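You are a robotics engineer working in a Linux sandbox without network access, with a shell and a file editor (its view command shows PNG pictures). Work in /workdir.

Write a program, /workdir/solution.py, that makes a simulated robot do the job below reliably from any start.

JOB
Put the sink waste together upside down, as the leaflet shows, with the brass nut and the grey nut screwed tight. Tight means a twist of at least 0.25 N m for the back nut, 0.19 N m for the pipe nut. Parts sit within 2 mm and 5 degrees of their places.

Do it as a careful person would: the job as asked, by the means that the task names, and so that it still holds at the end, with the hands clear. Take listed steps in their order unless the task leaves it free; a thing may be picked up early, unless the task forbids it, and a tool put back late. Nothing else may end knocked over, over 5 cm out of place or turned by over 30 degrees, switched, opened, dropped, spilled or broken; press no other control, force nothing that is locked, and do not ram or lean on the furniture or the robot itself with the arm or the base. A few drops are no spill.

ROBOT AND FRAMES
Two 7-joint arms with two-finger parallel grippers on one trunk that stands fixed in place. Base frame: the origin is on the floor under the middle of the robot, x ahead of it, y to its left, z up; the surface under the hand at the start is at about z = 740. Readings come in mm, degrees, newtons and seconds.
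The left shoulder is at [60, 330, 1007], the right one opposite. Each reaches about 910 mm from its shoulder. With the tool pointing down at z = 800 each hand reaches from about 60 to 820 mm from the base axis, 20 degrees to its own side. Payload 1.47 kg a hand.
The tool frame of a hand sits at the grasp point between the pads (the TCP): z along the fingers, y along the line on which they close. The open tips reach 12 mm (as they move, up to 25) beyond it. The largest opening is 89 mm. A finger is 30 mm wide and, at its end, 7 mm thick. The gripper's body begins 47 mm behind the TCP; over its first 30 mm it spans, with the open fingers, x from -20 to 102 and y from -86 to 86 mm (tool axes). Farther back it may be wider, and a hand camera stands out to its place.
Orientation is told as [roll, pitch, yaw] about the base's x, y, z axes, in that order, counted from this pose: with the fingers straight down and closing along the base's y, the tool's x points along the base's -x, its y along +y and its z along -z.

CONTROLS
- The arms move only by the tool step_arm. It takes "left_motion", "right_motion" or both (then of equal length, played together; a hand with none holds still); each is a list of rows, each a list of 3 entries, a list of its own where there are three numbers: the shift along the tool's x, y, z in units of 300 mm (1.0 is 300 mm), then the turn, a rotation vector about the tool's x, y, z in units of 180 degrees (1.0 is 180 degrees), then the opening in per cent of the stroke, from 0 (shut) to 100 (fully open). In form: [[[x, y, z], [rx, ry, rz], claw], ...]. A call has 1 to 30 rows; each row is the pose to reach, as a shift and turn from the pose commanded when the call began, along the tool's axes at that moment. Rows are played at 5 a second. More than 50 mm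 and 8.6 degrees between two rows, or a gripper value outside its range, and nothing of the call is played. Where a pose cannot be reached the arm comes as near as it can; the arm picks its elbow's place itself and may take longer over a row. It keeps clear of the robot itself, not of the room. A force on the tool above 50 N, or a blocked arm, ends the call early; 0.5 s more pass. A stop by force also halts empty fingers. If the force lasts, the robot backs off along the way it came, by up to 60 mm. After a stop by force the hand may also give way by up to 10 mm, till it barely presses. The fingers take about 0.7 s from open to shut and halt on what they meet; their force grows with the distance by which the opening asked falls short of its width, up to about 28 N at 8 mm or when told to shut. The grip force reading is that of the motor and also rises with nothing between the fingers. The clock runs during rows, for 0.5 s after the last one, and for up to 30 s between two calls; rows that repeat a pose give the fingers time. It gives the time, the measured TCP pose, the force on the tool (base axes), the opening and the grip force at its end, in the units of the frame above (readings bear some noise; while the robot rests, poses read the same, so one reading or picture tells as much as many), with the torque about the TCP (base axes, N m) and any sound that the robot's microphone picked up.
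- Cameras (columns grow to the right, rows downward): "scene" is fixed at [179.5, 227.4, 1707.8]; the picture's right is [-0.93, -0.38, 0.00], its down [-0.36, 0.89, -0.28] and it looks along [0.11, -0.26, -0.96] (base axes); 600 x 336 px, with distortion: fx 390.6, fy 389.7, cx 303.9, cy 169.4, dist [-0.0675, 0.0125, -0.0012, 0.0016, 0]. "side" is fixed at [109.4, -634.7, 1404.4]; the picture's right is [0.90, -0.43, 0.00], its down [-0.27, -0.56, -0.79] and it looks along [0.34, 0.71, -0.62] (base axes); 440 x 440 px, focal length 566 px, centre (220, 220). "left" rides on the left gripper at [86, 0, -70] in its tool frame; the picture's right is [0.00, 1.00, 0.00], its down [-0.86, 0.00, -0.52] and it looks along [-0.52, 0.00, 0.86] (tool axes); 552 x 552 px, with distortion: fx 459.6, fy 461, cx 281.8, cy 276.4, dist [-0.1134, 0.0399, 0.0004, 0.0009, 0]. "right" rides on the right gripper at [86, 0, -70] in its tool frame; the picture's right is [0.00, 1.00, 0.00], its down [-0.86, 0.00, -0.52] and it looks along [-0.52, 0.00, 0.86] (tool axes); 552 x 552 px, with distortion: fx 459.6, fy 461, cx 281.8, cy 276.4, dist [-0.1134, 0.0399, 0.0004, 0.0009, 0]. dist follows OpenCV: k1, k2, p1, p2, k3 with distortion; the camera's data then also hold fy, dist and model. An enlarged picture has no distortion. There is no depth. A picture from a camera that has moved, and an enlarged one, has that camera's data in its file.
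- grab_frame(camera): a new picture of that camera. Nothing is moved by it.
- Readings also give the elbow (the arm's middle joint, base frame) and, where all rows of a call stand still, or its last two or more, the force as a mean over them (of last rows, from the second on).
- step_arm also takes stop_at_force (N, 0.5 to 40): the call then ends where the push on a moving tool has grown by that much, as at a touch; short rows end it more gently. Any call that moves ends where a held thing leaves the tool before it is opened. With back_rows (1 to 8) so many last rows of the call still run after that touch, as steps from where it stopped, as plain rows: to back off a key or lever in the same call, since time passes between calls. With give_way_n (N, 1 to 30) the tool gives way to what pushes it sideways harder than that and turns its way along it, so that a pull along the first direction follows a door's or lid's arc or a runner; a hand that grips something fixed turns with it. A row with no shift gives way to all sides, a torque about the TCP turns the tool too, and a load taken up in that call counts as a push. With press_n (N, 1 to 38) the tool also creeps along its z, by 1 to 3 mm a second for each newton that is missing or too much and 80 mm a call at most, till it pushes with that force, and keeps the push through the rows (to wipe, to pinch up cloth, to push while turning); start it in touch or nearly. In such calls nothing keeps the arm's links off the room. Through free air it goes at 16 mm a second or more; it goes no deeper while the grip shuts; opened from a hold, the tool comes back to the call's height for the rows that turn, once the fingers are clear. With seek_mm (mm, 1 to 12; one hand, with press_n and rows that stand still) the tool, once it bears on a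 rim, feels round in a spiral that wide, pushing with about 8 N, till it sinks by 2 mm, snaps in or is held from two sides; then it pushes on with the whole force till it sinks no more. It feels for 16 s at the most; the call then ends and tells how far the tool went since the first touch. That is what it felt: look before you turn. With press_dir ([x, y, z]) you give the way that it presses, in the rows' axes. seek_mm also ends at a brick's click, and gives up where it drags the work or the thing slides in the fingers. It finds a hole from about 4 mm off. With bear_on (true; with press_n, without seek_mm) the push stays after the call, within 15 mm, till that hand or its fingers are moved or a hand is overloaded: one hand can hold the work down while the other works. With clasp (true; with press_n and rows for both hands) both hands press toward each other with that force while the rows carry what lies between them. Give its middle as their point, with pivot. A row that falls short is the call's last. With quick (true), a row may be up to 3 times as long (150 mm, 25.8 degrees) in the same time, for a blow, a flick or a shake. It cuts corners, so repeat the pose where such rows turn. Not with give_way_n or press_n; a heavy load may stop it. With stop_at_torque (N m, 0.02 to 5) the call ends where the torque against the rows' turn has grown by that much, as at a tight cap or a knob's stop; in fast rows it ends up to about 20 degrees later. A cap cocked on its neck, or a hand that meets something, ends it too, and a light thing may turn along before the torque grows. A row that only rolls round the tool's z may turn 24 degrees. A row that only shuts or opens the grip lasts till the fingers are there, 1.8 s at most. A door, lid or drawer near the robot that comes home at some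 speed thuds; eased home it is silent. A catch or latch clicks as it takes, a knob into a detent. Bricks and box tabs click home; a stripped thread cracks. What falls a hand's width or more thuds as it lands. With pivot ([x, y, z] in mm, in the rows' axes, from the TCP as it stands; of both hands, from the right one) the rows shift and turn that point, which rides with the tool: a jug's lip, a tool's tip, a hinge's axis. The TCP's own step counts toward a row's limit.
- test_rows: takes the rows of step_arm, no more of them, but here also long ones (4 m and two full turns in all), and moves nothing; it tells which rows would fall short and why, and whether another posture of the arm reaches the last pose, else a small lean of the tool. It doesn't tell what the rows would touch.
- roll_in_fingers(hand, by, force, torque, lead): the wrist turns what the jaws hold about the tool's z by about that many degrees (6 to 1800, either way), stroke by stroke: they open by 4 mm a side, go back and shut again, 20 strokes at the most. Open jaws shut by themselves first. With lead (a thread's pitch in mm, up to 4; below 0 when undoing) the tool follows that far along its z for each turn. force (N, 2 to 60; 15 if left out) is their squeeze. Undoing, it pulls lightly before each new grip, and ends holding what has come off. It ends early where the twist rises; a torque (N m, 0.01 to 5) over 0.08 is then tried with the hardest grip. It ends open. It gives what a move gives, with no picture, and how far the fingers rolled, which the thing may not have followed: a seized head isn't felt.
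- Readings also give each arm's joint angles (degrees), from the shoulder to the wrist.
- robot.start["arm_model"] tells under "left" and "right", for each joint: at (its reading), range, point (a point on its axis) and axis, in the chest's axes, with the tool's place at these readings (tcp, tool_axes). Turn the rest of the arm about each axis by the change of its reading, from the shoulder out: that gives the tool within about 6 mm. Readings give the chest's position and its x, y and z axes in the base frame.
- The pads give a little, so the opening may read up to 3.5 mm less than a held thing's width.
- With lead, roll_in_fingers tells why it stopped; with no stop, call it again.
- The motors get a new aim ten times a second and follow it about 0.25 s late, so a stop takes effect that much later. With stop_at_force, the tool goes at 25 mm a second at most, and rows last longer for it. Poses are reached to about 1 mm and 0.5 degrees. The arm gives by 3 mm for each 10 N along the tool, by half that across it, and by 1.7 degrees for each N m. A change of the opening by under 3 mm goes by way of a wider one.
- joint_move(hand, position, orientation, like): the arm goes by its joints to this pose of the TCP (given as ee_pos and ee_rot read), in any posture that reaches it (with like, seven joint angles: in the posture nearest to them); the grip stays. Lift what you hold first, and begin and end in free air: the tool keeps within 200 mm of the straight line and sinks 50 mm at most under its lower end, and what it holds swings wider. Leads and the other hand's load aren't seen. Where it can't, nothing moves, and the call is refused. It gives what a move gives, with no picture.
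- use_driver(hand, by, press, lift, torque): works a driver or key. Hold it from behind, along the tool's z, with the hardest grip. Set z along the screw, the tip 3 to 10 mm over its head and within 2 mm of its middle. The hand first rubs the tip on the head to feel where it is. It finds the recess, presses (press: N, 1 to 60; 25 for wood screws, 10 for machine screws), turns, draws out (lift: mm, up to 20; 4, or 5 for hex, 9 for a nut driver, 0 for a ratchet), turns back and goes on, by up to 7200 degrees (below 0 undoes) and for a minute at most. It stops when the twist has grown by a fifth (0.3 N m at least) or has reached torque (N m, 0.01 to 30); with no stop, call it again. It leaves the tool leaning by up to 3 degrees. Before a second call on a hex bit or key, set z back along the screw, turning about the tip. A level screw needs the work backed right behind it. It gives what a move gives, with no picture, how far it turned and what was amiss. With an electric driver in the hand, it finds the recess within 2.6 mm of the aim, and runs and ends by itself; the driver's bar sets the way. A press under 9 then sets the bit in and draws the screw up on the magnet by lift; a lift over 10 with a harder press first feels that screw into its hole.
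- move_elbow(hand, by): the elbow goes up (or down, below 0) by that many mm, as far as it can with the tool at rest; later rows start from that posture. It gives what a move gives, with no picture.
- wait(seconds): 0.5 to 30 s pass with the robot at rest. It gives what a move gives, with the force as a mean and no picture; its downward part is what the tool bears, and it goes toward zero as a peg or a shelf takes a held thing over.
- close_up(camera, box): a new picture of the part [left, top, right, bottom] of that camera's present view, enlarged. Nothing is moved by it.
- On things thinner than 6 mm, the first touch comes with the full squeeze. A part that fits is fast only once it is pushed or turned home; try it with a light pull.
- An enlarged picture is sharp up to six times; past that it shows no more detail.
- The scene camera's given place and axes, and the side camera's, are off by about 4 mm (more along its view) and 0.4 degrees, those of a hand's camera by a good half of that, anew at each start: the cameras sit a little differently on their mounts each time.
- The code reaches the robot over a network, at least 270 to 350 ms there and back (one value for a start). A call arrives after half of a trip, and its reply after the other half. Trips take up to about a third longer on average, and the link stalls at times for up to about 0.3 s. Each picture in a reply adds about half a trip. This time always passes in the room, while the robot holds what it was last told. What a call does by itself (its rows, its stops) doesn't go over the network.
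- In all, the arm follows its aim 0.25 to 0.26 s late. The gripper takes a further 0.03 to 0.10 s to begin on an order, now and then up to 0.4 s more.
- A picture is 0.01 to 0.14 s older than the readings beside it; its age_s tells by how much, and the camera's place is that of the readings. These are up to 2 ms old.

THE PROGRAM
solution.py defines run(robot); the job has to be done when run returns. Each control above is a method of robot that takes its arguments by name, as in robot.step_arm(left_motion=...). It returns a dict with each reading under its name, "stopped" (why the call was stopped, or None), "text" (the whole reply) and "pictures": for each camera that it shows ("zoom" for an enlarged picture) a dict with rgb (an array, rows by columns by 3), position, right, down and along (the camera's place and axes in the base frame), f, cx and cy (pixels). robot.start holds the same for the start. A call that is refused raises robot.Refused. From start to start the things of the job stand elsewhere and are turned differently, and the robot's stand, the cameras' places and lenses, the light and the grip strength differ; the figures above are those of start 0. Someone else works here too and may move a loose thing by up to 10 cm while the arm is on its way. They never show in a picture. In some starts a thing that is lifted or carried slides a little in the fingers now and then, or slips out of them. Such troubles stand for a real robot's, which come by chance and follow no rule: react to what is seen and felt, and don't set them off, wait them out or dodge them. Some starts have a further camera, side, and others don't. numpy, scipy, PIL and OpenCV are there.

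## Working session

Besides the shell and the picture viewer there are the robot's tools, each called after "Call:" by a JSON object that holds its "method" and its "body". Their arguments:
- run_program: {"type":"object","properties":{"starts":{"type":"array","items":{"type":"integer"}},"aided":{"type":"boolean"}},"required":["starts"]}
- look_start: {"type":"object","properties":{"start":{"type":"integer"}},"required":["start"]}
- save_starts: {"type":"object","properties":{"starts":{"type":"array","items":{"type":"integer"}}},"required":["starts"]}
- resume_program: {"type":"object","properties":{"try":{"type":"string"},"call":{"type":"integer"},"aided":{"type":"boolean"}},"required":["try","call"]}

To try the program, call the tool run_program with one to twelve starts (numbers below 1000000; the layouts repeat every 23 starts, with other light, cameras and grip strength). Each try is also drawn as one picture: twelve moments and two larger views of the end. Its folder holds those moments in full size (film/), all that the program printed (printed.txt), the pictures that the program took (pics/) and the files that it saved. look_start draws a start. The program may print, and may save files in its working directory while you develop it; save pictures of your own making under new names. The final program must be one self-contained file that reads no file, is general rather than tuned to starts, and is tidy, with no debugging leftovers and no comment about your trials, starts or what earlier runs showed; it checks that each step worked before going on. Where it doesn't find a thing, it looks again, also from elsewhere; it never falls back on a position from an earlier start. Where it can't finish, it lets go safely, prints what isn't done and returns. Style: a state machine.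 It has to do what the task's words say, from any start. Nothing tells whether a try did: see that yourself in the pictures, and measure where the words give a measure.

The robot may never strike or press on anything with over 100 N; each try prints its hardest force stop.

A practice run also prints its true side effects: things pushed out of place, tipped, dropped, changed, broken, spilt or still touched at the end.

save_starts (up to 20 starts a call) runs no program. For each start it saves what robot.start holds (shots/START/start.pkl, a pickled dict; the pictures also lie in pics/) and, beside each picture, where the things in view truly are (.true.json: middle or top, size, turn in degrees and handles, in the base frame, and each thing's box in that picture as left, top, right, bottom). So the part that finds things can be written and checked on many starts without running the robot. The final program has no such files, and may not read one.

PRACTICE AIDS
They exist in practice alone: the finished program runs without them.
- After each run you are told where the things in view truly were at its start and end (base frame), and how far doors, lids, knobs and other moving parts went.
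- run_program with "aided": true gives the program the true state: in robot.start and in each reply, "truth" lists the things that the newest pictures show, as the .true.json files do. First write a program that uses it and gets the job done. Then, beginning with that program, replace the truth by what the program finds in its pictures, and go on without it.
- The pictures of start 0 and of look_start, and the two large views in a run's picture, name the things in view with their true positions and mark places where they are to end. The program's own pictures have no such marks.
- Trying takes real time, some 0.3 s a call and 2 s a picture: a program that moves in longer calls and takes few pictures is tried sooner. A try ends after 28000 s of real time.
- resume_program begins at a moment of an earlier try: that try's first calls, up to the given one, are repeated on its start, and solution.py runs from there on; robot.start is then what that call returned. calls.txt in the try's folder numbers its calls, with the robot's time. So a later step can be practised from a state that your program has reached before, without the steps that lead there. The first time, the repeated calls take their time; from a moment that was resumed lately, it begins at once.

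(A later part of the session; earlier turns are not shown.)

```bash
cd /workdir; for s in 83 89; do echo == $s; grep -B1 -E "torque=0.10" runs/032_start$s/printed.txt | grep -v "^--" | sed -E "s/ q \[[^]]*\]//; s/ g .*STOP/ STOP/; s/ g .*torque/ torque/" | cut -c7-130 | awk 'NR<22 || (NR>30 && NR<44)'; done
```

```text
== 83
screw back nut t276.6 cpu80
r step_29 t283.2 [429.7, 39.8, 792.0] [0.1, -0.1, 79.9] F [1.7, 2.8, 6.9] T [0.03, -0.11, 0.06] torque=0.10
r step_24 t289.4 [430.3, 39.2, 792.2] [0.3, 0.1, -39.7] F [1.2, 0.1, 10.7] T [-0.02, 0.03, 0.05] g 61.8 20.9   
r step_29 t296.2 [429.6, 39.4, 789.7] [0.1, 0.1, 80.0] F [0.1, -0.2, 7.9] T [0.04, -0.13, -0.01] torque=0.10
r step_24 t302.7 [430.1, 39.7, 790.6] [-0.1, 0.1, -40.2] F [-0.6, 0.2, 11.5] T [0.02, 0.01, 0.01] g 62.3 21.0   
r step_29 t309.5 [429.9, 39.9, 788.2] [0.0, -0.1, 80.4] F [1.9, 2.0, 6.1] T [0.09, -0.13, 0.03] torque=0.10
r step_23 t315.6 [430.1, 40.1, 789.4] [0.0, -0.1, -40.0] F [1.4, -0.3, 10.8] T [0.02, 0.01, 0.01] g 60.6 20.9   
r step_29 t322.3 [429.8, 39.8, 787.5] [0.1, -0.2, 80.0] F [0.5, 1.3, 9.0] T [0.0, -0.14, 0.04] torque=0.10
r step_23 t328.4 [429.8, 40.0, 786.9] [-0.2, 0.1, -39.8] F [-1.3, -0.3, 10.4] T [0.0, 0.02, 0.04] g 61.9 20.6   
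r step_29 t335.2 [429.4, 39.2, 785.4] [0.1, 0.4, 80.2] F [0.0, -0.1, 7.4] T [0.02, -0.12, -0.05] torque=0.10
r step_23 t341.1 [429.5, 39.6, 785.9] [-0.1, -0.1, -39.8] F [0.6, -1.5, 10.0] T [0.01, -0.03, -0.03] g 62.1 20.9   
r step_29 t348.2 [428.9, 39.0, 783.8] [0.0, 0.2, 80.4] F [0.4, 0.0, -0.1] T [0.03, 0.04, -0.04] STOP29 TORQUE  torque=0.10
r step_23 t354.1 [430.6, 39.9, 785.3] [0.0, 0.1, -39.8] F [0.7, 1.2, 9.7] T [-0.1, 0.1, -0.05] g 60.9 20.9   
r step_29 t355.3 [430.0, 39.4, 784.3] [-0.1, 0.2, -42.7] F [-0.6, 0.6, 0.1] T [-0.12, 0.11, -0.02] STOP2 TORQUE  torque=0.10
screw back nut t396.7 cpu82
r step_29 t397.9 [431.0, 42.0, 783.9] [-0.4, 0.0, -31.6] F [-0.8, 0.2, 0.0] T [0.01, 0.0, 0.01] STOP2 TORQUE  torque=0.10
r step_9 t401.2 [432.5, 41.6, 788.9] [0.2, -0.2, -30.4] F [-0.2, -0.5, 11.8] T [-0.02, 0.01, -0.04] g 61.7 21.0   
r step_29 t402.8 [430.9, 40.7, 785.7] [0.2, 0.1, -45.7] F [-0.3, -0.1, 0.2] T [-0.02, 0.04, 0.02] STOP3 TORQUE  torque=0.10
screw pipe nut t553.8 cpu99
r step_10 t556.8 [430.2, 50.1, 820.7] [0.4, 43.3, 100.5] F [-2.6, -4.1, 16.2] T [-0.17, 0.15, -0.03] torque=0.10
r step_13 t560.9 [422.6, 40.9, 819.8] [0.0, 43.1, 180.0] F [3.0, -1.6, 12.0] T [0.0, -0.06, 0.01] g 53.1 20.5   
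r step_13 t596.0 [422.2, 41.6, 816.6] [0.1, 43.0, -179.9] F [-2.3, -2.6, 12.9] T [0.01, -0.03, 0.0] g 52.7 20.6   
r step_10 t599.0 [429.5, 51.1, 815.7] [0.3, 43.4, 100.5] F [-1.5, 0.2, 12.5] T [-0.01, -0.07, 0.01] torque=0.10
r step_13 t603.1 [422.7, 41.5, 816.6] [0.2, 43.1, 180.0] F [1.6, -1.7, 11.9] T [-0.01, -0.06, 0.04] g 53.4 20.6   
r step_10 t606.0 [429.8, 50.2, 815.8] [0.4, 43.3, 100.2] F [-1.3, -2.2, 12.7] T [-0.11, -0.04, -0.04] torque=0.10
r step_14 t610.2 [422.1, 40.6, 815.7] [-0.1, 43.1, 179.9] F [-0.6, -1.1, 12.9] T [0.0, -0.02, -0.01] g 53.5 21.0   
r step_10 t613.3 [430.1, 50.6, 815.1] [0.1, 43.3, 100.2] F [0.8, -0.2, 11.9] T [-0.18, -0.07, 0.0] torque=0.10
r step_13 t617.2 [422.9, 41.5, 815.1] [0.2, 43.1, -179.8] F [-0.3, -1.8, 12.7] T [-0.01, -0.06, -0.01] g 53.5 20.5   
r step_10 t620.1 [429.5, 50.5, 814.4] [0.4, 43.3, 100.4] F [-0.4, -1.0, 13.4] T [-0.14, 0.17, 0.01] torque=0.10
r step_13 t624.0 [422.6, 41.0, 814.5] [-0.1, 43.1, 179.7] F [2.0, 0.9, 11.8] T [-0.14, -0.1, -0.01] g 53.5 20.9   
r step_10 t626.9 [430.1, 50.9, 814.0] [0.3, 43.3, 100.4] F [-2.5, -2.1, 14.0] T [-0.08, -0.08, 0.0] torque=0.10
r step_13 t630.8 [422.7, 41.3, 814.1] [-0.1, 43.0, -180.0] F [0.7, -1.4, 10.5] T [0.01, -0.09, -0.01] g 53.5 21.1   
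r step_10 t633.7 [430.0, 51.0, 813.3] [0.3, 43.3, 100.3] F [1.4, -0.7, 12.9] T [-0.16, 0.14, 0.02] torque=0.10
r step_13 t637.6 [423.0, 42.1, 814.0] [-0.1, 43.2, -179.9] F [2.1, 0.8, 11.4] T [0.0, 0.02, 0.05] g 53.9 21.3   
== 89
screw back nut t257.8 cpu63
l step_29 t264.5 [529.5, -59.2, 792.0] [0.1, 0.0, 9.9] F [0.0, 0.1, 5.5] T [-0.1, 0.02, 0.02] torque=0.10
l step_24 t270.6 [530.6, -59.7, 792.5] [-0.1, 0.0, -109.9] F [-1.0, 1.5, 10.2] T [0.03, -0.03, 0.02] g 60.9 27.5   
l step_29 t277.3 [529.2, -59.2, 790.7] [0.0, 0.0, 10.2] F [-1.5, 0.6, 8.3] T [-0.15, -0.01, 0.02] torque=0.10
l step_23 t283.7 [530.1, -60.0, 790.7] [-0.1, 0.1, -109.9] F [1.1, -0.6, 7.7] T [-0.01, -0.01, -0.01] g 62.2 28.0   
l step_29 t290.4 [529.8, -59.4, 788.8] [0.1, 0.2, 10.2] F [0.9, 1.1, 8.3] T [0.09, 0.0, 0.06] torque=0.10
l step_23 t296.5 [530.7, -59.7, 789.1] [-0.1, -0.1, -110.0] F [0.7, -0.1, 8.6] T [0.05, 0.09, 0.02] g 61.8 27.7   
l step_29 t303.2 [529.8, -58.9, 786.8] [0.1, 0.0, 10.4] F [1.3, -0.5, 5.4] T [0.09, -0.04, 0.04] torque=0.10
l step_23 t309.1 [530.2, -60.4, 788.0] [-0.2, -0.1, -109.9] F [-1.1, -0.3, 8.6] T [0.0, 0.0, 0.04] g 61.3 28.0   
l step_29 t315.8 [530.0, -59.3, 785.7] [0.0, 0.1, 10.4] F [0.8, 1.1, 5.4] T [-0.22, 0.02, 0.04] torque=0.10
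l step_23 t321.7 [531.3, -60.4, 787.8] [0.3, 0.1, -110.1] F [-1.0, -0.4, 11.4] T [0.08, 0.1, -0.02] g 62.0 28.2   
l step_29 t328.4 [529.8, -59.1, 784.5] [0.1, 0.1, 10.1] F [0.4, 0.9, 8.9] T [0.13, 0.0, 0.05] torque=0.10
l step_23 t334.3 [530.7, -59.3, 785.5] [0.0, 0.1, -110.0] F [-0.7, 1.2, 11.3] T [0.06, 0.04, -0.03] g 61.6 28.0   
l step_29 t335.7 [530.0, -59.0, 783.8] [0.0, 0.1, -120.1] F [-0.6, -0.2, 1.1] T [0.04, 0.0, 0.01] STOP3 TORQUE  torque=0.10
l step_9 t339.2 [531.4, -60.0, 786.7] [0.1, -0.1, -109.8] F [2.2, -1.6, 8.9] T [0.03, 0.09, 0.0] g 61.9 28.1   
l step_29 t340.5 [530.2, -59.6, 785.1] [-0.2, 0.1, -114.3] F [0.1, 0.7, 0.3] T [-0.04, -0.07, -0.01] STOP2 TORQUE  torque=0.
screw back nut t379.1 cpu65
l step_29 t380.4 [531.1, -58.7, 786.2] [0.0, -0.1, -113.3] F [-0.3, 1.6, -0.2] T [-0.01, 0.07, -0.02] STOP2 TORQUE  torque=0
l step_9 t383.5 [533.0, -60.2, 787.1] [0.2, 0.0, -109.9] F [-0.1, -0.6, 9.2] T [0.05, 0.07, 0.04] g 61.3 27.7   
l step_29 t387.4 [531.4, -58.4, 783.9] [0.0, -0.3, 173.3] F [1.0, 0.2, 3.6] T [0.05, 0.08, 0.07] STOP11 TORQUE  torque=0.10
screw back nut t427.6 cpu67
l step_9 t526.1 [533.0, -62.2, 786.7] [-0.1, -0.1, -110.0] F [0.8, -1.7, 8.4] T [-0.12, -0.07, 0.05] g 60.8 27.6   
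l step_29 t527.3 [532.4, -61.9, 784.8] [-0.2, 0.2, -112.4] F [-0.7, -0.4, 0.2] T [0.01, 0.04, -0.02] STOP2 TORQUE  torque=0.
screw back nut t564.4 cpu73
l step_29 t565.7 [532.4, -60.7, 784.2] [-0.3, -0.2, -114.7] F [-0.8, 0.4, 0.8] T [-0.08, -0.01, 0.02] STOP2 TORQUE  torque=0
l step_9 t569.0 [534.5, -61.2, 787.4] [0.4, 0.1, -110.2] F [2.7, -0.9, 8.4] T [-0.01, 0.06, 0.0] g 61.7 27.5   
l step_29 t570.3 [533.6, -59.8, 784.9] [-0.1, -0.3, -116.7] F [-0.1, 2.4, 2.1] T [-0.15, -0.07, 0.03] STOP3 TORQUE  torque=0
screw back nut t614.7 cpu76
l step_26 t617.1 [531.9, -62.1, 783.7] [-0.1, -0.1, -173.0] F [-1.1, -1.3, 2.3] T [-0.27, -0.09, -0.03] STOP5 TORQUE  torque
l step_11 t620.8 [534.1, -63.0, 786.3] [-0.2, -0.2, -139.7] F [0.3, -1.9, 9.3] T [0.05, 0.06, -0.01] g 62.1 28.3   
l step_26 t622.0 [533.5, -62.7, 785.6] [-0.3, 0.0, -141.3] F [-1.7, 0.0, -0.7] T [-0.02, -0.01, -0.01] STOP2 TORQUE  torque=
screw pipe nut t799.0 cpu104
r step_11 t802.1 [533.0, -52.9, 820.5] [0.0, 43.3, 80.2] F [1.4, -0.2, 12.9] T [-0.18, 0.02, 0.05] torque=0.10
r step_14 t806.4 [522.1, -60.8, 819.1] [0.0, 43.0, 169.9] F [0.5, -1.4, 10.8] T [0.04, -0.05, 0.01] g 53.6 27.8   
```

```bash
cd /workdir; ls -ld --time-style=+%H:%M runs/02[6-9]*/ runs/03*/ | awk '{print $6,$7}' | tail -8; ls -l --time-style=+%H:%M dev/k?.py; awk '/REL before/{f=1} f' runs/032_start83/printed.txt | sed -E "s/ q \[[^]]*\]//" | cut -c5-150 | head -38; echo; awk '/REL before/{f=1} f' runs/032_start89/printed.txt | sed -E "s/ q \[[^]]*\]//" | cut -c5-200 | head -28; echo; grep -A12 -m2 "STATE tighten back" runs/032_start89/printed.txt | sed -E "s/ q \[[^]]*\]//" | cut -c5-150
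```

```text
03:07 runs/027_start91/
02:59 runs/027_start95/
03:29 runs/028_start75/
03:48 runs/029_start78/
03:55 runs/030_start75/
04:04 runs/031_start75/
04:40 runs/032_start83/
04:48 runs/032_start89/
-rw-r--r-- 1 agent agent 1492 03:17 dev/k1.py
-rw-r--r-- 1 agent agent 1515 03:50 dev/k2.py
-rw-r--r-- 1 agent agent 1665 03:55 dev/k3.py
REL before pipe nut (-110.0, [433.0, 41.0, 796.0]) 129.0 30.0 rel -121.0
  r step_8 t694.6 [427.4, 40.6, 843.4] [-0.1, 43.1, -179.6] F [-0.04, 0.06, 0.08] T [-0.03, -0.03, 0.0] g 36.8 0.1   
  r step_3 t696.1 [427.2, 41.9, 842.6] [-0.1, 43.1, -179.6] F [0.26, -0.16, 0.04] T [0.01, -0.01, 0.03] g 36.8 0.1   
  r step_3 t697.7 [428.3, 40.7, 842.5] [-0.1, 43.1, -179.6] F [0.04, 0.13, -0.01] T [0.03, -0.02, -0.02] g 36.8 0.1   
  r step_3 t699.2 [428.2, 40.6, 841.4] [-0.1, 43.1, -179.6] F [-0.31, 0.47, 0.13] T [-0.01, 0.02, 0.01] g 36.8 0.0   
  r step_3 t701.3 [427.4, 41.6, 840.4] [0.0, 43.1, 179.9] F [-0.1, 0.0, -0.5] T [0.03, -0.03, 0.0] g 36.8 0.1   
  r step_7 t703.1 [427.0, 40.5, 837.5] [0.0, 43.1, 179.9] F [0.3, 0.4, 0.3] T [0.02, -0.01, 0.0] g 36.8 0.1 STOP4 TOUCH  _force=5.00
SHORT 5.766222437592887
  r step_4 t705.4 [427.1, 40.7, 837.1] [0.0, 43.2, 179.7] F [6.3, 2.2, 30.2] T [-0.01, -0.36, 0.12] g 37.5 1.5   
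  r step_2 t706.7 [427.0, 40.7, 837.1] [0.0, 43.2, 179.7] F [6.2, 0.9, 30.4] T [0.01, -0.35, 0.12] g 37.5 2.0   
  r step_7 t709.7 [426.3, 43.2, 837.5] [0.2, 43.3, 166.8] F [-1.2, 0.8, 0.7] T [0.02, 0.03, -0.01] g 35.7 0.1 STOP6 TORQUE  torque=0.25
  r step_2 t711.1 [427.0, 43.3, 837.4] [0.0, 43.2, 166.7] F [-2.1, 0.7, 2.4] T [0.03, 0.02, 0.02] g 36.8 0.3   
REL factor 1.3 reached True pipe nut (-121.0, [433.0, 41.0, 796.0]) 127.0 29.0 rel -112.0
  r step_5 t713.7 [428.0, 40.1, 837.4] [0.3, 43.0, 179.8] F [-0.4, -0.5, 3.0] T [0.07, 0.01, 0.03] g 36.8 0.1   
REL start pipe nut (-121.0, [433.0, 41.0, 796.0]) 127.0 29.0 rel -112.0
  r step_4 t716.0 [427.9, 40.3, 836.9] [0.1, 43.3, 179.5] F [4.7, 0.1, 33.9] T [0.01, -0.25, 0.09] g 37.9 2.6   
  r step_2 t717.4 [427.8, 40.3, 836.9] [0.1, 43.4, 179.5] F [5.7, 1.1, 33.5] T [-0.03, -0.34, 0.14] g 37.9 2.5   
  r step_7 t718.9 [427.2, 41.1, 837.3] [0.2, 43.4, 175.4] F [-1.8, -0.6, 1.7] T [0.02, 0.05, 0.0] g 36.2 0.2 STOP3 TORQUE  torque=0.30
  r step_2 t720.2 [428.1, 41.1, 837.2] [0.0, 43.2, 175.2] F [-2.7, -0.2, 3.1] T [-0.03, 0.05, -0.01] g 36.9 0.8   
REL factor 1.6 reached True pipe nut (-123.0, [432.0, 41.0, 796.0]) 126.0 27.0 rel -111.0
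  r step_4 t722.5 [428.6, 40.8, 838.3] [0.0, 43.3, 179.7] F [-0.4, -0.4, 3.5] T [0.04, 0.03, 0.01] g 36.7 0.1   
REL start pipe nut (-123.0, [432.0, 41.0, 796.0]) 126.0 27.0 rel -111.0
  r step_4 t724.8 [426.6, 41.3, 837.5] [-0.6, 42.5, 179.2] F [1.2, -0.4, 38.0] T [-0.01, 0.38, 0.05] g 36.7 0.0   
  r step_2 t726.4 [426.6, 41.3, 837.4] [-0.5, 42.6, 179.3] F [1.05, -0.81, 37.75] T [-0.08, 0.32, 0.04] g 36.7 0.1   
  r step_7 t728.5 [426.9, 41.4, 837.3] [0.2, 43.4, 172.3] F [-1.2, -0.2, 2.2] T [0.02, 0.01, -0.01] g 36.0 0.0 STOP4 TORQUE  torque=0.36
  r step_2 t729.9 [427.4, 41.8, 837.3] [0.1, 42.8, 172.1] F [-1.2, -0.4, 3.2] T [0.01, 0.0, -0.03] g 36.0 0.0   
REL factor 1.9 reached True pipe nut (-123.0, [432.0, 41.0, 796.0]) 125.0 26.0 rel -112.0
  r step_4 t732.4 [427.8, 41.2, 838.1] [0.2, 42.9, -180.0] F [-1.1, -0.2, 2.4] T [0.01, 0.01, -0.02] g 36.3 0.0   
REL start pipe nut (-123.0, [432.0, 41.0, 796.0]) 125.0 26.0 rel -112.0
  r step_4 t734.7 [427.0, 41.9, 837.3] [-0.2, 42.4, 179.9] F [1.5, 0.6, 34.8] T [-0.04, 0.18, 0.0] g 36.3 0.1   
  r step_2 t736.0 [427.0, 41.9, 837.3] [-0.1, 42.5, 179.9] F [1.3, 0.1, 34.5] T [0.03, 0.19, 0.03] g 36.3 0.0   
  r step_7 t738.6 [427.1, 42.3, 837.3] [0.0, 43.2, 170.2] F [-1.0, -1.0, 2.5] T [-0.02, -0.01, 0.03] g 36.3 0.0 STOP5 TORQUE  torque=0.42
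  r step_2 t739.9 [428.7, 43.2, 837.6] [-0.1, 43.1, 170.0] F [-2.0, 0.2, 2.6] T [0.01, -0.06, -0.01] g 36.3 0.0   
REL factor 2.2 reached True pipe nut (-123.0, [432.0, 41.0, 796.0]) 125.0 25.0 rel -112.0
  r step_5 t742.4 [427.8, 41.8, 838.1] [-0.1, 42.8, 179.9] F [-0.4, 1.2, 3.0] T [-0.05, 0.0, 0.03] g 36.3 0.1   
REL start pipe nut (-123.0, [432.0, 41.0, 796.0]) 125.0 25.0 rel -112.0
  r step_4 t744.6 [426.2, 41.5, 837.5] [0.1, 42.0, 179.7] F [0.3, 0.2, 35.3] T [-0.1, 0.38, 0.06] g 36.3 0.1   
  r step_2 t745.9 [426.1, 41.5, 837.5] [0.0, 42.1, 179.6] F [0.75, 0.34, 34.31] T [-0.07, 0.33, -0.02] g 36.3 0.1   

REL before pipe nut (-172.0, [532.0, -64.0, 796.0]) 18.0 -141.0 rel -170.0
  r step_8 t930.8 [525.6, -61.6, 842.3] [0.1, 43.2, 170.1] F [0.14, -0.01, 0.13] T [-0.01, 0.01, 0.0] g 36.5 0.1   
  r step_3 t932.2 [526.6, -61.9, 843.5] [0.1, 43.2, 170.0] F [-0.04, -0.08, 0.0] T [-0.02, 0.02, 0.02] g 36.5 0.0   
  r step_3 t933.8 [527.4, -62.0, 842.4] [0.1, 43.2, 170.0] F [0.0, -0.26, 0.03] T [-0.04, 0.02, 0.0] g 36.5 0.1   
  r step_3 t935.3 [527.4, -62.0, 842.4] [0.1, 43.2, 170.1] F [0.03, 0.49, 0.16] T [-0.01, 0.0, 0.02] g 36.5 0.1   
  r step_3 t937.3 [526.8, -61.1, 840.1] [0.1, 42.7, 170.0] F [0.4, -1.0, 1.1] T [-0.01, 0.02, 0.02] g 36.5 0.1   
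  r step_7 t939.4 [526.4, -62.1, 837.5] [0.1, 43.2, 170.0] F [-0.6, 0.3, 1.1] T [0.02, 0.0, -0.01] g 36.5 0.0 STOP6 TOUCH  _force=5.00
SHORT 5.836232357991321
  r step_4 t941.7 [526.5, -62.2, 837.0] [-0.3, 43.4, 169.7] F [2.7, 0.2, 31.4] T [-0.25, -0.24, 0.07] g 37.4 1.7   
  r step_2 t943.0 [526.4, -62.2, 837.0] [-0.4, 43.5, 169.7] F [3.8, 0.0, 30.6] T [-0.18, -0.28, 0.04] g 37.4 2.7   
  r step_7 t944.5 [526.2, -61.7, 837.4] [-0.2, 43.6, 164.8] F [-1.3, -0.5, 2.4] T [-0.04, 0.06, -0.04] g 36.6 0.5 STOP3 TORQUE  torque=0.25
  r step_2 t945.8 [527.3, -61.1, 837.6] [-0.2, 42.7, 164.7] F [-1.0, -1.1, 2.8] T [-0.02, 0.0, -0.03] g 36.2 0.0   
REL factor 1.3 reached True pipe nut (-177.0, [531.0, -64.0, 796.0]) 18.0 -141.0 rel -165.0
  r step_4 t948.0 [527.7, -61.4, 838.5] [-0.1, 42.7, 170.0] F [-1.0, -0.1, 3.3] T [-0.03, -0.01, 0.0] g 36.2 0.1   
REL start pipe nut (-177.0, [531.0, -64.0, 796.0]) 18.0 -141.0 rel -165.0
  r step_4 t950.3 [525.8, -60.6, 837.7] [-0.3, 41.8, 169.7] F [2.1, -1.3, 36.6] T [0.06, 0.47, 0.03] g 36.2 0.0   
  r step_2 t951.6 [525.5, -60.4, 837.6] [-0.3, 41.8, 169.7] F [1.1, -1.0, 33.5] T [0.06, 0.47, 0.03] g 36.2 0.0   
  r step_7 t953.5 [524.9, -60.7, 837.7] [0.0, 42.9, 163.2] F [-0.9, -0.5, 2.4] T [0.01, -0.01, 0.03] g 36.2 0.0 STOP4 TORQUE  torque=0.30
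  r step_2 t954.8 [527.9, -60.4, 837.6] [0.0, 42.9, 163.0] F [-0.5, 0.0, 2.7] T [0.0, -0.03, -0.01] g 36.2 0.2   
REL factor 1.6 reached True pipe nut (-179.0, [531.0, -64.0, 796.0]) 18.0 -141.0 rel -163.0
  r step_4 t957.0 [526.9, -61.8, 837.4] [0.2, 42.9, 169.9] F [-0.9, 0.3, 1.9] T [-0.04, 0.0, -0.01] g 36.2 0.0   
REL start pipe nut (-179.0, [531.0, -64.0, 796.0]) 18.0 -141.0 rel -163.0
  r step_4 t959.2 [526.9, -61.7, 837.1] [-0.1, 43.0, 169.7] F [4.1, -0.1, 32.1] T [-0.16, -0.1, 0.07] g 36.9 0.7   
  r step_2 t960.5 [526.8, -61.7, 837.1] [-0.1, 43.1, 169.6] F [4.7, 1.0, 32.0] T [-0.11, -0.11, 0.09] g 36.9 0.3   
  r step_7 t963.0 [526.7, -60.4, 837.2] [0.0, 43.6, 161.1] F [-0.2, 0.0, -0.4] T [-0.01, -0.01, 0.0] g 36.5 0.0 STOP4 TORQUE  torque=0.36
  r step_2 t964.2 [527.0, -60.5, 837.3] [0.0, 43.0, 160.9] F [0.0, -1.1, 2.8] T [-0.01, 0.0, -0.04] g 36.7 0.4   
REL factor 1.9 reached True pipe nut (176.0, [531.0, -64.0, 796.0]) 17.0 -142.0 rel -159.0
  r step_5 t966.7 [527.9, -62.1, 838.8] [-0.1, 43.0, 169.7] F [0.0, -1.0, 3.7] T [-0.02, 0.03, 0.0] g 36.1 0.0   

E tighten back nut t343.8 cpu63
REL start back nut (-116.0, [531.0, -59.0, 767.0]) -102.0 -126.0 rel 14.0
  l step_4 t346.0 [530.8, -59.8, 783.6] [0.0, 0.1, -110.1] F [2.2, -2.5, 25.4] T [0.22, 0.41, 0.03] g 61.5 27.8   
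  l step_2 t347.3 [530.8, -59.8, 783.5] [0.0, 0.1, -110.2] F [-3.6, 2.1, 31.8] T [0.29, 0.34, -0.07] g 61.5 28.5   
  l step_11 t351.6 [531.0, -59.2, 783.6] [0.0, 0.0, -139.7] F [0.4, 0.2, 24.8] T [-0.57, -0.46, 0.1] g 61.5 28.0   torque=0.50
  l step_4 t353.2 [531.0, -58.5, 783.4] [0.0, 0.0, -139.9] F [-0.9, 0.5, 0.3] T [0.0, -0.02, -0.01] g 61.5 27.9   
REL factor 2 reached False back nut (-146.0, [532.0, -58.0, 767.0]) -127.0 -126.0 rel 19.0
  l step_5 t355.7 [531.4, -58.6, 783.3] [0.0, 0.3, -139.8] F [1.0, -0.8, 26.3] T [0.57, 0.46, -0.06] g 61.5 28.8   
  l step_2 t357.0 [531.4, -58.6, 783.3] [0.0, 0.3, -139.8] F [3.6, -3.5, 22.9] T [0.25, 0.06, -0.19] g 61.5 27.6   
  l step_6 t359.5 [531.4, -58.4, 783.3] [0.0, 0.3, -154.4] F [4.3, -3.4, 22.2] T [0.24, -0.03, -0.07] g 61.5 28.0   torque=0.31
  l step_4 t361.2 [531.2, -59.6, 783.5] [0.0, 0.0, -154.7] F [0.2, 1.9, 0.0] T [-0.05, -0.05, 0.02] g 61.5 27.7   
REL factor 1.25 reached False back nut (-161.0, [532.0, -59.0, 767.0]) -141.0 -126.0 rel 20.0
  l step_3 t363.6 [530.9, -59.8, 783.5] [0.0, 0.0, -154.7] F [-0.11, 0.16, -0.13] T [0.0, -0.01, 0.01] g 78.1 0.2   

E tighten back nut t391.8 cpu65
REL start back nut (118.0, [533.0, -59.0, 767.0]) 138.0 -126.0 rel 20.0
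  l step_4 t394.1 [532.1, -59.5, 783.8] [0.0, 0.2, -109.9] F [2.3, -2.6, 22.7] T [-0.04, -0.02, -0.04] g 61.9 27.8   
  l step_2 t395.3 [532.1, -59.5, 783.8] [0.0, 0.2, -109.9] F [1.0, 0.0, 26.5] T [-0.05, 0.0, 0.01] g 61.9 27.7   
  l step_11 t400.1 [532.6, -58.0, 783.4] [0.0, 0.2, -138.9] F [2.1, -1.6, 25.7] T [0.12, 0.14, 0.23] g 61.4 28.0   torque=0.50
  l step_4 t401.9 [532.7, -59.2, 783.7] [0.0, 0.1, -138.7] F [0.9, 1.6, 1.2] T [-0.12, -0.19, 0.06] g 61.4 27.8   
REL factor 2 reached False back nut (92.0, [533.0, -59.0, 767.0]) 113.0 -126.0 rel 21.0
  l step_5 t404.3 [532.1, -59.8, 783.6] [0.0, 0.2, -138.7] F [0.3, 2.2, 29.2] T [-0.58, -0.51, 0.07] g 61.4 27.3   
  l step_2 t405.6 [532.0, -59.7, 783.6] [0.1, 0.2, -138.7] F [3.8, -4.3, 26.3] T [0.26, 0.24, -0.14] g 61.4 27.5   
  l step_6 t408.1 [531.9, -59.3, 783.6] [0.0, -0.2, -153.6] F [1.0, -0.2, 26.2] T [-0.56, -0.44, -0.08] g 61.4 27.6   torque=0.31
  l step_4 t409.8 [531.9, -59.3, 783.7] [0.0, 0.1, -153.7] F [-1.3, 1.2, 1.9] T [-0.04, -0.05, 0.01] g 61.4 26.8   
REL factor 1.25 reached False back nut (77.0, [532.0, -59.0, 767.0]) 99.0 -126.0 rel 22.0
  l step_3 t412.1 [532.3, -59.3, 783.7] [0.0, 0.0, -153.6] F [0.03, -0.06, 0.06] T [0.0, -0.04, 0.01] g 78.0 0.1   
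```

```bash
cd /workdir; ls; wc -l src/*.py dev/*.py; cat src/a_geom.py src/b_model.py
```

```text
__pycache__
dev
pics
runs
shots
solution.py
src
src_v1
src_v2
src_v3
start0
view
   113 src/a_geom.py
   205 src/b_model.py
   315 src/c_vision.py
   192 src/d_arm.py
   291 src/e_room.py
   537 src/f_job.py
    54 dev/arm0.py
    21 dev/col.py
    38 dev/collect.py
    66 dev/dbg.py
     6 dev/dump.py
    25 dev/e1.py
    42 dev/e2.py
    37 dev/e3.py
     9 dev/e4.py
    26 dev/e5.py
    21 dev/e6.py
    20 dev/e7.py
    43 dev/e8.py
    24 dev/exp.py
    66 dev/explib.py
    13 dev/grid.py
    18 dev/k1.py
    18 dev/k2.py
    19 dev/k3.py
    20 dev/lay.py
    19 dev/lint.py
    10 dev/list.py
   176 dev/mock.py
     1 dev/model0.py
    15 dev/mont.py
    12 dev/mont2.py
    19 dev/nuts.py
    12 dev/ov.py
    41 dev/p1.py
    20 dev/p2.py
    28 dev/p3.py
    10 dev/p4.py
    40 dev/p5.py
    17 dev/prof.py
    12 dev/push.py
    13 dev/q1.py
    19 dev/rect.py
    13 dev/show.py
    16 dev/slide.py
   190 dev/solution_collect.py
    28 dev/stiff.py
    29 dev/stiff2.py
    17 dev/t0.py
    14 dev/t1.py
    31 dev/t2.py
    23 dev/t3.py
    17 dev/t3r.py
    25 dev/t4.py
    25 dev/t5.py
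    14 dev/t6.py
    33 dev/t7.py
     7 dev/t8.py
    11 dev/t9.py
   152 dev/vis0.py
    16 dev/vl.py
    24 dev/vlib.py
  3388 total
"""Puts the sink waste together upside down, in the order of the leaflet.

Lengths are in mm, angles in degrees, forces in N and torques in N m.
"""
import copy
import math
from collections import namedtuple
from functools import lru_cache, partial
from itertools import product

import cv2
import numpy as np
from scipy.spatial.transform import Rotation

# ---------------------------------------------------------------- geometry

UP = np.array([0.0, 0.0, 1.0])
FINGERS_DOWN = np.diag([-1.0, 1.0, -1.0])


def unit(v):
    return v / np.maximum(np.linalg.norm(v, axis=-1, keepdims=True), 1e-9)


def turn(vector):
    """Matrix of a rotation vector in degrees."""
    return cv2.Rodrigues(np.radians(vector, dtype=float))[0]


def cross(a, b):
    return np.array([a[1] * b[2] - a[2] * b[1], a[2] * b[0] - a[0] * b[2], a[0] * b[1] - a[1] * b[0]])


def rotvec(matrix):
    return Rotation.from_matrix(matrix).as_rotvec(degrees=True)


def angle_between(a, b):
    return math.degrees(math.atan2(math.hypot(*cross(a, b)), a @ b))


def swing(a, b):
    """The shortest rotation that takes direction a to direction b."""
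    normal = cross(a, b) + 1e-9 * cross(a, [0.6, 0.8, 0])
    return turn(normal * angle_between(a, b) / max(math.hypot(*normal), 1e-15))


def heading(degrees):
    return np.array([np.cos(np.radians(degrees)), np.sin(np.radians(degrees)), 0.0])


def azimuth(v):
    return np.degrees(np.arctan2(v[1], v[0]))


def wrap(degrees):
    return (degrees + 180) % 360 - 180


def flat(v):
    return np.array([v[0], v[1], 0.0])


def spread(items, count):
    """So many of the items, from all along the array."""
    return items[np.arange(count) * len(items) // count]


def tool_axes(yaw, pitch=0.0):
    """Fingers down, turned by yaw; a pitch above 0 brings the camera on top."""
    return turn(UP * yaw) @ turn([0, pitch, 0]) @ FINGERS_DOWN


class Pose(namedtuple('Pose', 'p R')):
    """A place and axes. For a round part, p is the middle of its foot and z its axis."""

    @staticmethod
    def along(foot, axis=UP):
        return Pose(np.array(foot, float), swing(UP, axis))

    @property
    def z(self):
        return self.R[:, 2]

    def __matmul__(self, other):
        return Pose(self.p + self.R @ other.p, self.R @ other.R)

    def inverse(self):
        return Pose(-self.R.T @ self.p, self.R.T)

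    def to_world(self, points):
        return points @ self.R.T + self.p

    def to_local(self, points):
        return (points - self.p) @ self.R

    def shifted(self, by):
        return Pose(self.p + by, self.R)

    def turned(self, vector, about):
        R = turn(vector)
        return Pose(about + R @ (self.p - about), R @ self.R)

    def towards(self, other, shift, angle):
        """The straight way to the other pose, in steps no longer than these."""
        way, spin = other.p - self.p, rotvec(other.R @ self.R.T)
        count = int(max(np.linalg.norm(way) / shift, np.linalg.norm(spin) / angle)) + 1
        return [Pose(self.p + way * k, turn(spin * k) @ self.R) for k in np.arange(1, count + 1) / count]


IDENTITY = Pose(np.zeros(3), np.eye(3))


# ---------------------------------------------------------------- the parts

class Part:
    """A round part, given by its section: (radius, height) corners, anticlockwise.

    colour is the middle and the spread of (log red/green, log blue/green, log brightness).
    width is what the pads take, and grips are heights of the fingertips above the foot, the best first.
    seat is the height of its foot above that of the waste in the finished stack, and drop how far
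    above its place it is let go, at least and at most. faint are the corners that show as no edge.
    """

    def __init__(self, name, section, colour, width, grips, seat, drop=(0, 2), faint=()):
        self.name, self.width, self.grips, self.seat, self.drop = name, width, grips, seat, drop
        self.opening = width + 16
        self.gaps = width, self.opening
        self.section = np.array(section, float)
        self.colour = np.array(colour, float)
        self.radius, self.height = self.section.max(0)
        self.shoulders = np.array([c for c in self.section if (self.section >= c).all(1).sum() == 1])
        self.rims = np.delete(self.section, list(faint), 0)
        self.faces = [(a, b) for a, b in zip(self.section, np.roll(self.section, -1, 0))
                      if np.linalg.norm(b - a) > 1.75]
        mask = np.zeros((int(self.height * 10) + 21, int(self.radius * 10) + 21), np.uint8)
        cv2.fillPoly(mask, [np.round(self.section * 10 + [0, 10]).astype(np.int32)], 1)
        self.solid = cv2.erode(mask, np.ones((5, 5), np.uint8)) > 0
        self.skin, self.normals = self.surface()
        self.sketches = {}

    def middle(self, pose):
        return pose.p + pose.z * self.height / 2

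    def top(self, pose):
        return pose.p + pose.z * self.height

    def centred(self, middle, axis):
        return Pose.along(middle - axis * self.height / 2, axis)

    def lowest(self, pose):
        """The height of the part's lowest point."""
        r, z = self.section.T
        return pose.p[2] + (z * pose.z[2] - r * np.hypot(*pose.z[:2])).min()

    def highest(self, pose):
        r, z = self.section.T
        return pose.p[2] + (z * pose.z[2] + r * np.hypot(*pose.z[:2])).max()

    def points(self, pose):
        return pose.to_world(self.skin)

    def distance(self, pose, points):
        """How near the points come to the part, taken as solid."""
        x, y, z = pose.to_local(points).T
        r, top = self.shoulders.T[:, :, None]
        return np.maximum(np.maximum(np.hypot(x, y) - r, z - top), -z).min()

    def grip(self, height, yaw, pitch):
        """The tool's pose, in the part's frame, when it holds the part."""
        axes, depth = tool_axes(yaw, pitch), 10 * abs(np.sin(np.radians(pitch)))
        touch = UP * (height + depth * np.cos(np.radians(pitch)))
        return Pose(touch - axes[:, 2] * (tip_reach(self.width) - depth), axes)

    def hides(self, points, eye):
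        """Which points the part hides from the eye (all in the part's own frame)."""
        bound = np.hypot(self.radius, self.height / 2)
        ray, to_middle = unit(eye - points), UP * self.height / 2 - points
        ahead = (to_middle * ray).sum(1)
        near = ((to_middle ** 2).sum(1) - ahead ** 2 < bound ** 2) & (ahead > -bound)
        start = points[near] + ray[near] * np.maximum(ahead[near] - bound, 0)[:, None]
        reach = np.r_[np.arange(0.4, 4, 0.4), np.arange(4, 2 * bound, 1.2)].astype(np.float32)
        x, y, z = np.float32(start.T[:, :, None]) + np.float32(ray[near].T[:, :, None]) * reach
        i = np.clip(z * 10 + 10.5, 0, self.solid.shape[0] - 1).astype(int)
        j = np.minimum(np.sqrt(x * x + y * y) * 10 + 0.5, self.solid.shape[1] - 1).astype(int)
        near[near] = self.solid[i, j].any(1)
        return near

    def edges(self, eye):
        """Points and tangents of the rims and outlines that an eye in the xz plane sees."""
        points, tangents = [], []
        for r, z in self.rims:
            t = np.linspace(0, 2 * np.pi, int(np.pi * r), endpoint=False) + z
            points.append(np.c_[r * np.cos(t), r * np.sin(t), z + 0 * t])
            tangents.append(np.c_[-np.sin(t), np.cos(t), 0 * t])
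        for a, b in self.faces:
            dr, dz = unit(b - a)
            cosine = (dz * a[0] + dr * (eye[2] - a[1])) / (dz * eye[0] + 1e-6)
            if dz > 0.8 and abs(cosine) < 0.9:
                r, z = np.linspace(a, b, int(b[1] - a[1]) + 3)[1:-1].T
                for t in np.arccos(cosine) * np.array([-1, 1]):
                    points.append(np.c_[r * np.cos(t), r * np.sin(t), z])
                    tangents.append(np.tile([dr * np.cos(t), dr * np.sin(t), dz], (len(r), 1)))
        points, tangents = np.vstack(points), np.vstack(tangents)
        seen = ~self.hides(points, eye)
        return points[seen], tangents[seen]

    def surface(self):
        """Points spread over the part's faces, with their normals."""
        points, normals = [], []
        for a, b in self.faces:
            dr, dz = unit(b - a)
            count = int(np.linalg.norm(b - a) / 4) + 1
            for r, z in a + (b - a) * (np.arange(count)[:, None] + 0.5) / count:
                t = np.linspace(0, 2 * np.pi, int(np.pi * r / 2), endpoint=False) + z
                points.append(np.c_[r * np.cos(t), r * np.sin(t), z + 0 * t])
                normals.append(np.c_[dz * np.cos(t), dz * np.sin(t), 0 * t - dr])
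        return np.vstack(points), np.vstack(normals)

    def sketch(self, pose, eye):
        """Edge points, their tangents and points on the faces, as the eye sees the part."""
        towards = eye - self.middle(pose)
        slant, distance = 2 * round(angle_between(pose.z, towards) / 2), 1.2 ** round(math.log(math.hypot(*towards), 1.2))
        if (slant, distance) not in self.sketches:
            eye = turn([0, slant, 0]) @ UP * distance + UP * self.height / 2
            faces = self.skin[(unit(eye - self.skin) * self.normals).sum(1) > 0.3]
            self.sketches[slant, distance] = *self.edges(eye), spread(faces[~self.hides(faces, eye)], 120)
        side = cross(pose.z, towards + 1e-3 * pose.R[:, 0])
        axes = np.array([cross(side, pose.z), side, pose.z * math.hypot(*side)]) / math.hypot(*side)
        points, tangents, faces = self.sketches[slant, distance]
        return pose.p + points @ axes, tangents @ axes, pose.p + faces @ axes


def washer(thickness):
    return [(26.4, 0), (33.5, 0), (34, .5), (34, thickness - .5), (33.5, thickness), (26.4, thickness),
            (25.6, thickness - .8), (25.6, .8)]


CHROME = (-0.02, 0.09, 4.8), (0.15, 0.13, 0.8)
BLACK = (-0.04, 0.12, 4.05), (0.1, 0.1, 0.5)
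RED = (0.69, -0.13, 5.1), (0.15, 0.15, 0.5)
BRASS = (0.22, -0.8, 4.7), (0.15, 0.3, 0.8)
BLUE = (-0.6, 0.6, 5.0), (0.2, 0.15, 0.7)
WHITE = (-0.04, 0.07, 5.15), (0.12, 0.12, 0.6)
GREY = (-0.08, 0.15, 4.75), (0.13, 0.12, 0.55)
GREEN = (-0.75, -0.29, 4.6), (0.25, 0.16, 0.7)

WASTE = Part('sink waste', [
    (20, 0), (36.5, 0), (37, .5), (37, 2.5), (36.5, 3), (24.5, 3), (24.5, 12), (25, 12), (25, 25.2), (24.2, 26),
    (20.3, 26), (20.3, 34), (21, 34), (21, 45.2), (20.15, 46), (17.15, 46), (16.25, 45.1), (16.25, 26), (20, 26)],
    CHROME, width=50, grips=(12,), seat=0, faint=(0, 1, 6, 7, 11, 12, 18))
RUBBER = Part('rubber washer', washer(5), BLACK, width=68, grips=(-2, 0, 1.3), seat=3, drop=(3, 10))
FIBRE = Part('fibre washer', washer(4), RED, width=68, grips=(-2, 0, 1.3), seat=8, drop=(3, 10))
BACK_NUT = Part('back nut', [
    (26.4, 0), (33.5, 0), (34, .5), (34, 2), (33.5, 2.5), (30.5, 2.5), (30.5, 14.5), (30.2, 15), (26.4, 15),
    (25.4, 14), (25.4, 1)], BRASS, width=62, grips=(5.5, 9.5), seat=12, faint=(5, 6))
SEAL = Part('collar seal', [
    (12.9, 0), (15.3, 0), (15.9, .6), (15.9, 7), (19.8, 7), (20.3, 7.5), (20.3, 14.5), (19.8, 15), (13.7, 15),
    (12.9, 14.2)], BLUE, width=40.6, grips=(8.5, 10), seat=39, drop=(0, 4))
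PIPE = Part('tail pipe', [
    (10.2, 0), (11.9, 0), (12.5, .6), (12.5, 7), (20, 7), (20.3, 7.4), (20.3, 9.6), (20, 10), (16, 10), (16, 94.5),
    (15.5, 95), (13.7, 95), (13, 94.2), (13, 10), (9.5, 10), (9.5, .7)],
    WHITE, width=32, grips=(62, 48, 75, 35), seat=47.5, faint=(13, 14))
PIPE_NUT = Part('pipe nut', [
    (22.3, 0), (26.2, 0), (26.5, .5), (26.5, 25.5), (26.2, 26), (17.2, 26), (16.4, 25.2), (16.4, 23), (21.5, 23),
    (21.5, .8)], GREY, width=53, grips=(12, 17), seat=35.2, drop=(3, 32), faint=(1, 3))
TRAP_NUT = Part('trap nut', [
    (17.2, 0), (26.2, 0), (26.5, .5), (26.5, 19.5), (26.2, 20), (22.4, 20), (21.55, 19.2), (21.55, 3), (17.2, 3),
    (16.4, 2.2), (16.4, .8)], WHITE, width=53, grips=(10, 13), seat=61.2, drop=(3, 25), faint=(1, 3))
CONE = Part('cone seal', [(17, 0), (20.3, 0), (20.9, .6), (20.9, 8), (19.05, 14), (16.25, 14), (16.25, .8)],
            GREEN, width=41.8, grips=(4, 2.5), seat=64.6, drop=(3, 25), faint=(1, 3))
PARTS = [WASTE, RUBBER, FIBRE, BACK_NUT, SEAL, PIPE, PIPE_NUT, TRAP_NUT, CONE]

# start is the height at which a nut meets its thread, twist what counts as tight. The hand takes it
# at the height grip, with a pitch that keeps the palm off the pipe, and presses it down while it
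# tightens, so that the loose waste does not turn along.
Thread = namedtuple('Thread', 'start lead twist grip pitch press')
THREADS = {BACK_NUT: Thread(21, 2.4, 0.25, 5.5, 0, 38), PIPE_NUT: Thread(44, 2.3, 0.19, 12, 43, 21)}

# ---------------------------------------------------------------- the hand

FULL_GAP = 89.0
CAMERA = Pose(np.array([86.0, 0, -70]), np.array([[0, -0.855, -0.518], [1, 0, 0], [0, -0.518, 0.855]]))


def tip_reach(gap):
    """How far the fingertips reach beyond the TCP."""
    return np.sqrt(55 ** 2 - (gap / 2 - 8) ** 2) - 30


def finger_boxes(gap):
    """Lower and upper corners, in the tool's frame, of boxes round the two fingers."""
    tip, boxes = tip_reach(gap), []
    for front, back, inner, outer in ((0, 5, 0, 9), (5, 40, 0, 14), (40, 52, 0, 26), (52, 85, 0, 42)):
        for y in (gap / 2 + np.array([inner, outer]), -gap / 2 - np.array([outer, inner])):
            boxes.append([(-15.5, y[0], tip - back), (15.5, y[1], tip - front)])
    return np.array(boxes)


def box_skin(low, high, spacing):
    """Points on the faces of a box."""
    grid = np.stack(np.meshgrid(*(np.linspace(a, b, int((b - a) / spacing) + 2) for a, b in zip(low, high))), -1)
    return grid[((grid == low) | (grid == high)).any(-1)]


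HAND_BODY = np.vstack([
    box_skin((-22, -50, -60), (22, 50, -48), 12), box_skin((-26, -50, -90), (26, 50, -60), 18),
    box_skin((-52, -16, -120), (-25, 16, -84), 18), box_skin((25, -10, -135), (80, 10, -92), 20),
    box_skin((79, -14, -98), (107, 14, -68), 15),
    [heading(a) * (40 if z < 160 else 52) - UP * z for a in range(0, 360, 30) for z in range(100, 301, 25)]])


@lru_cache(maxsize=None)
def hand_skin(*gaps):
    """Points on the wrist and the hand, with the fingers at each of the gaps, in the tool's frame."""
    return np.vstack([HAND_BODY] + [box_skin(low, high, 11) for gap in gaps for low, high in finger_boxes(gap)])
```

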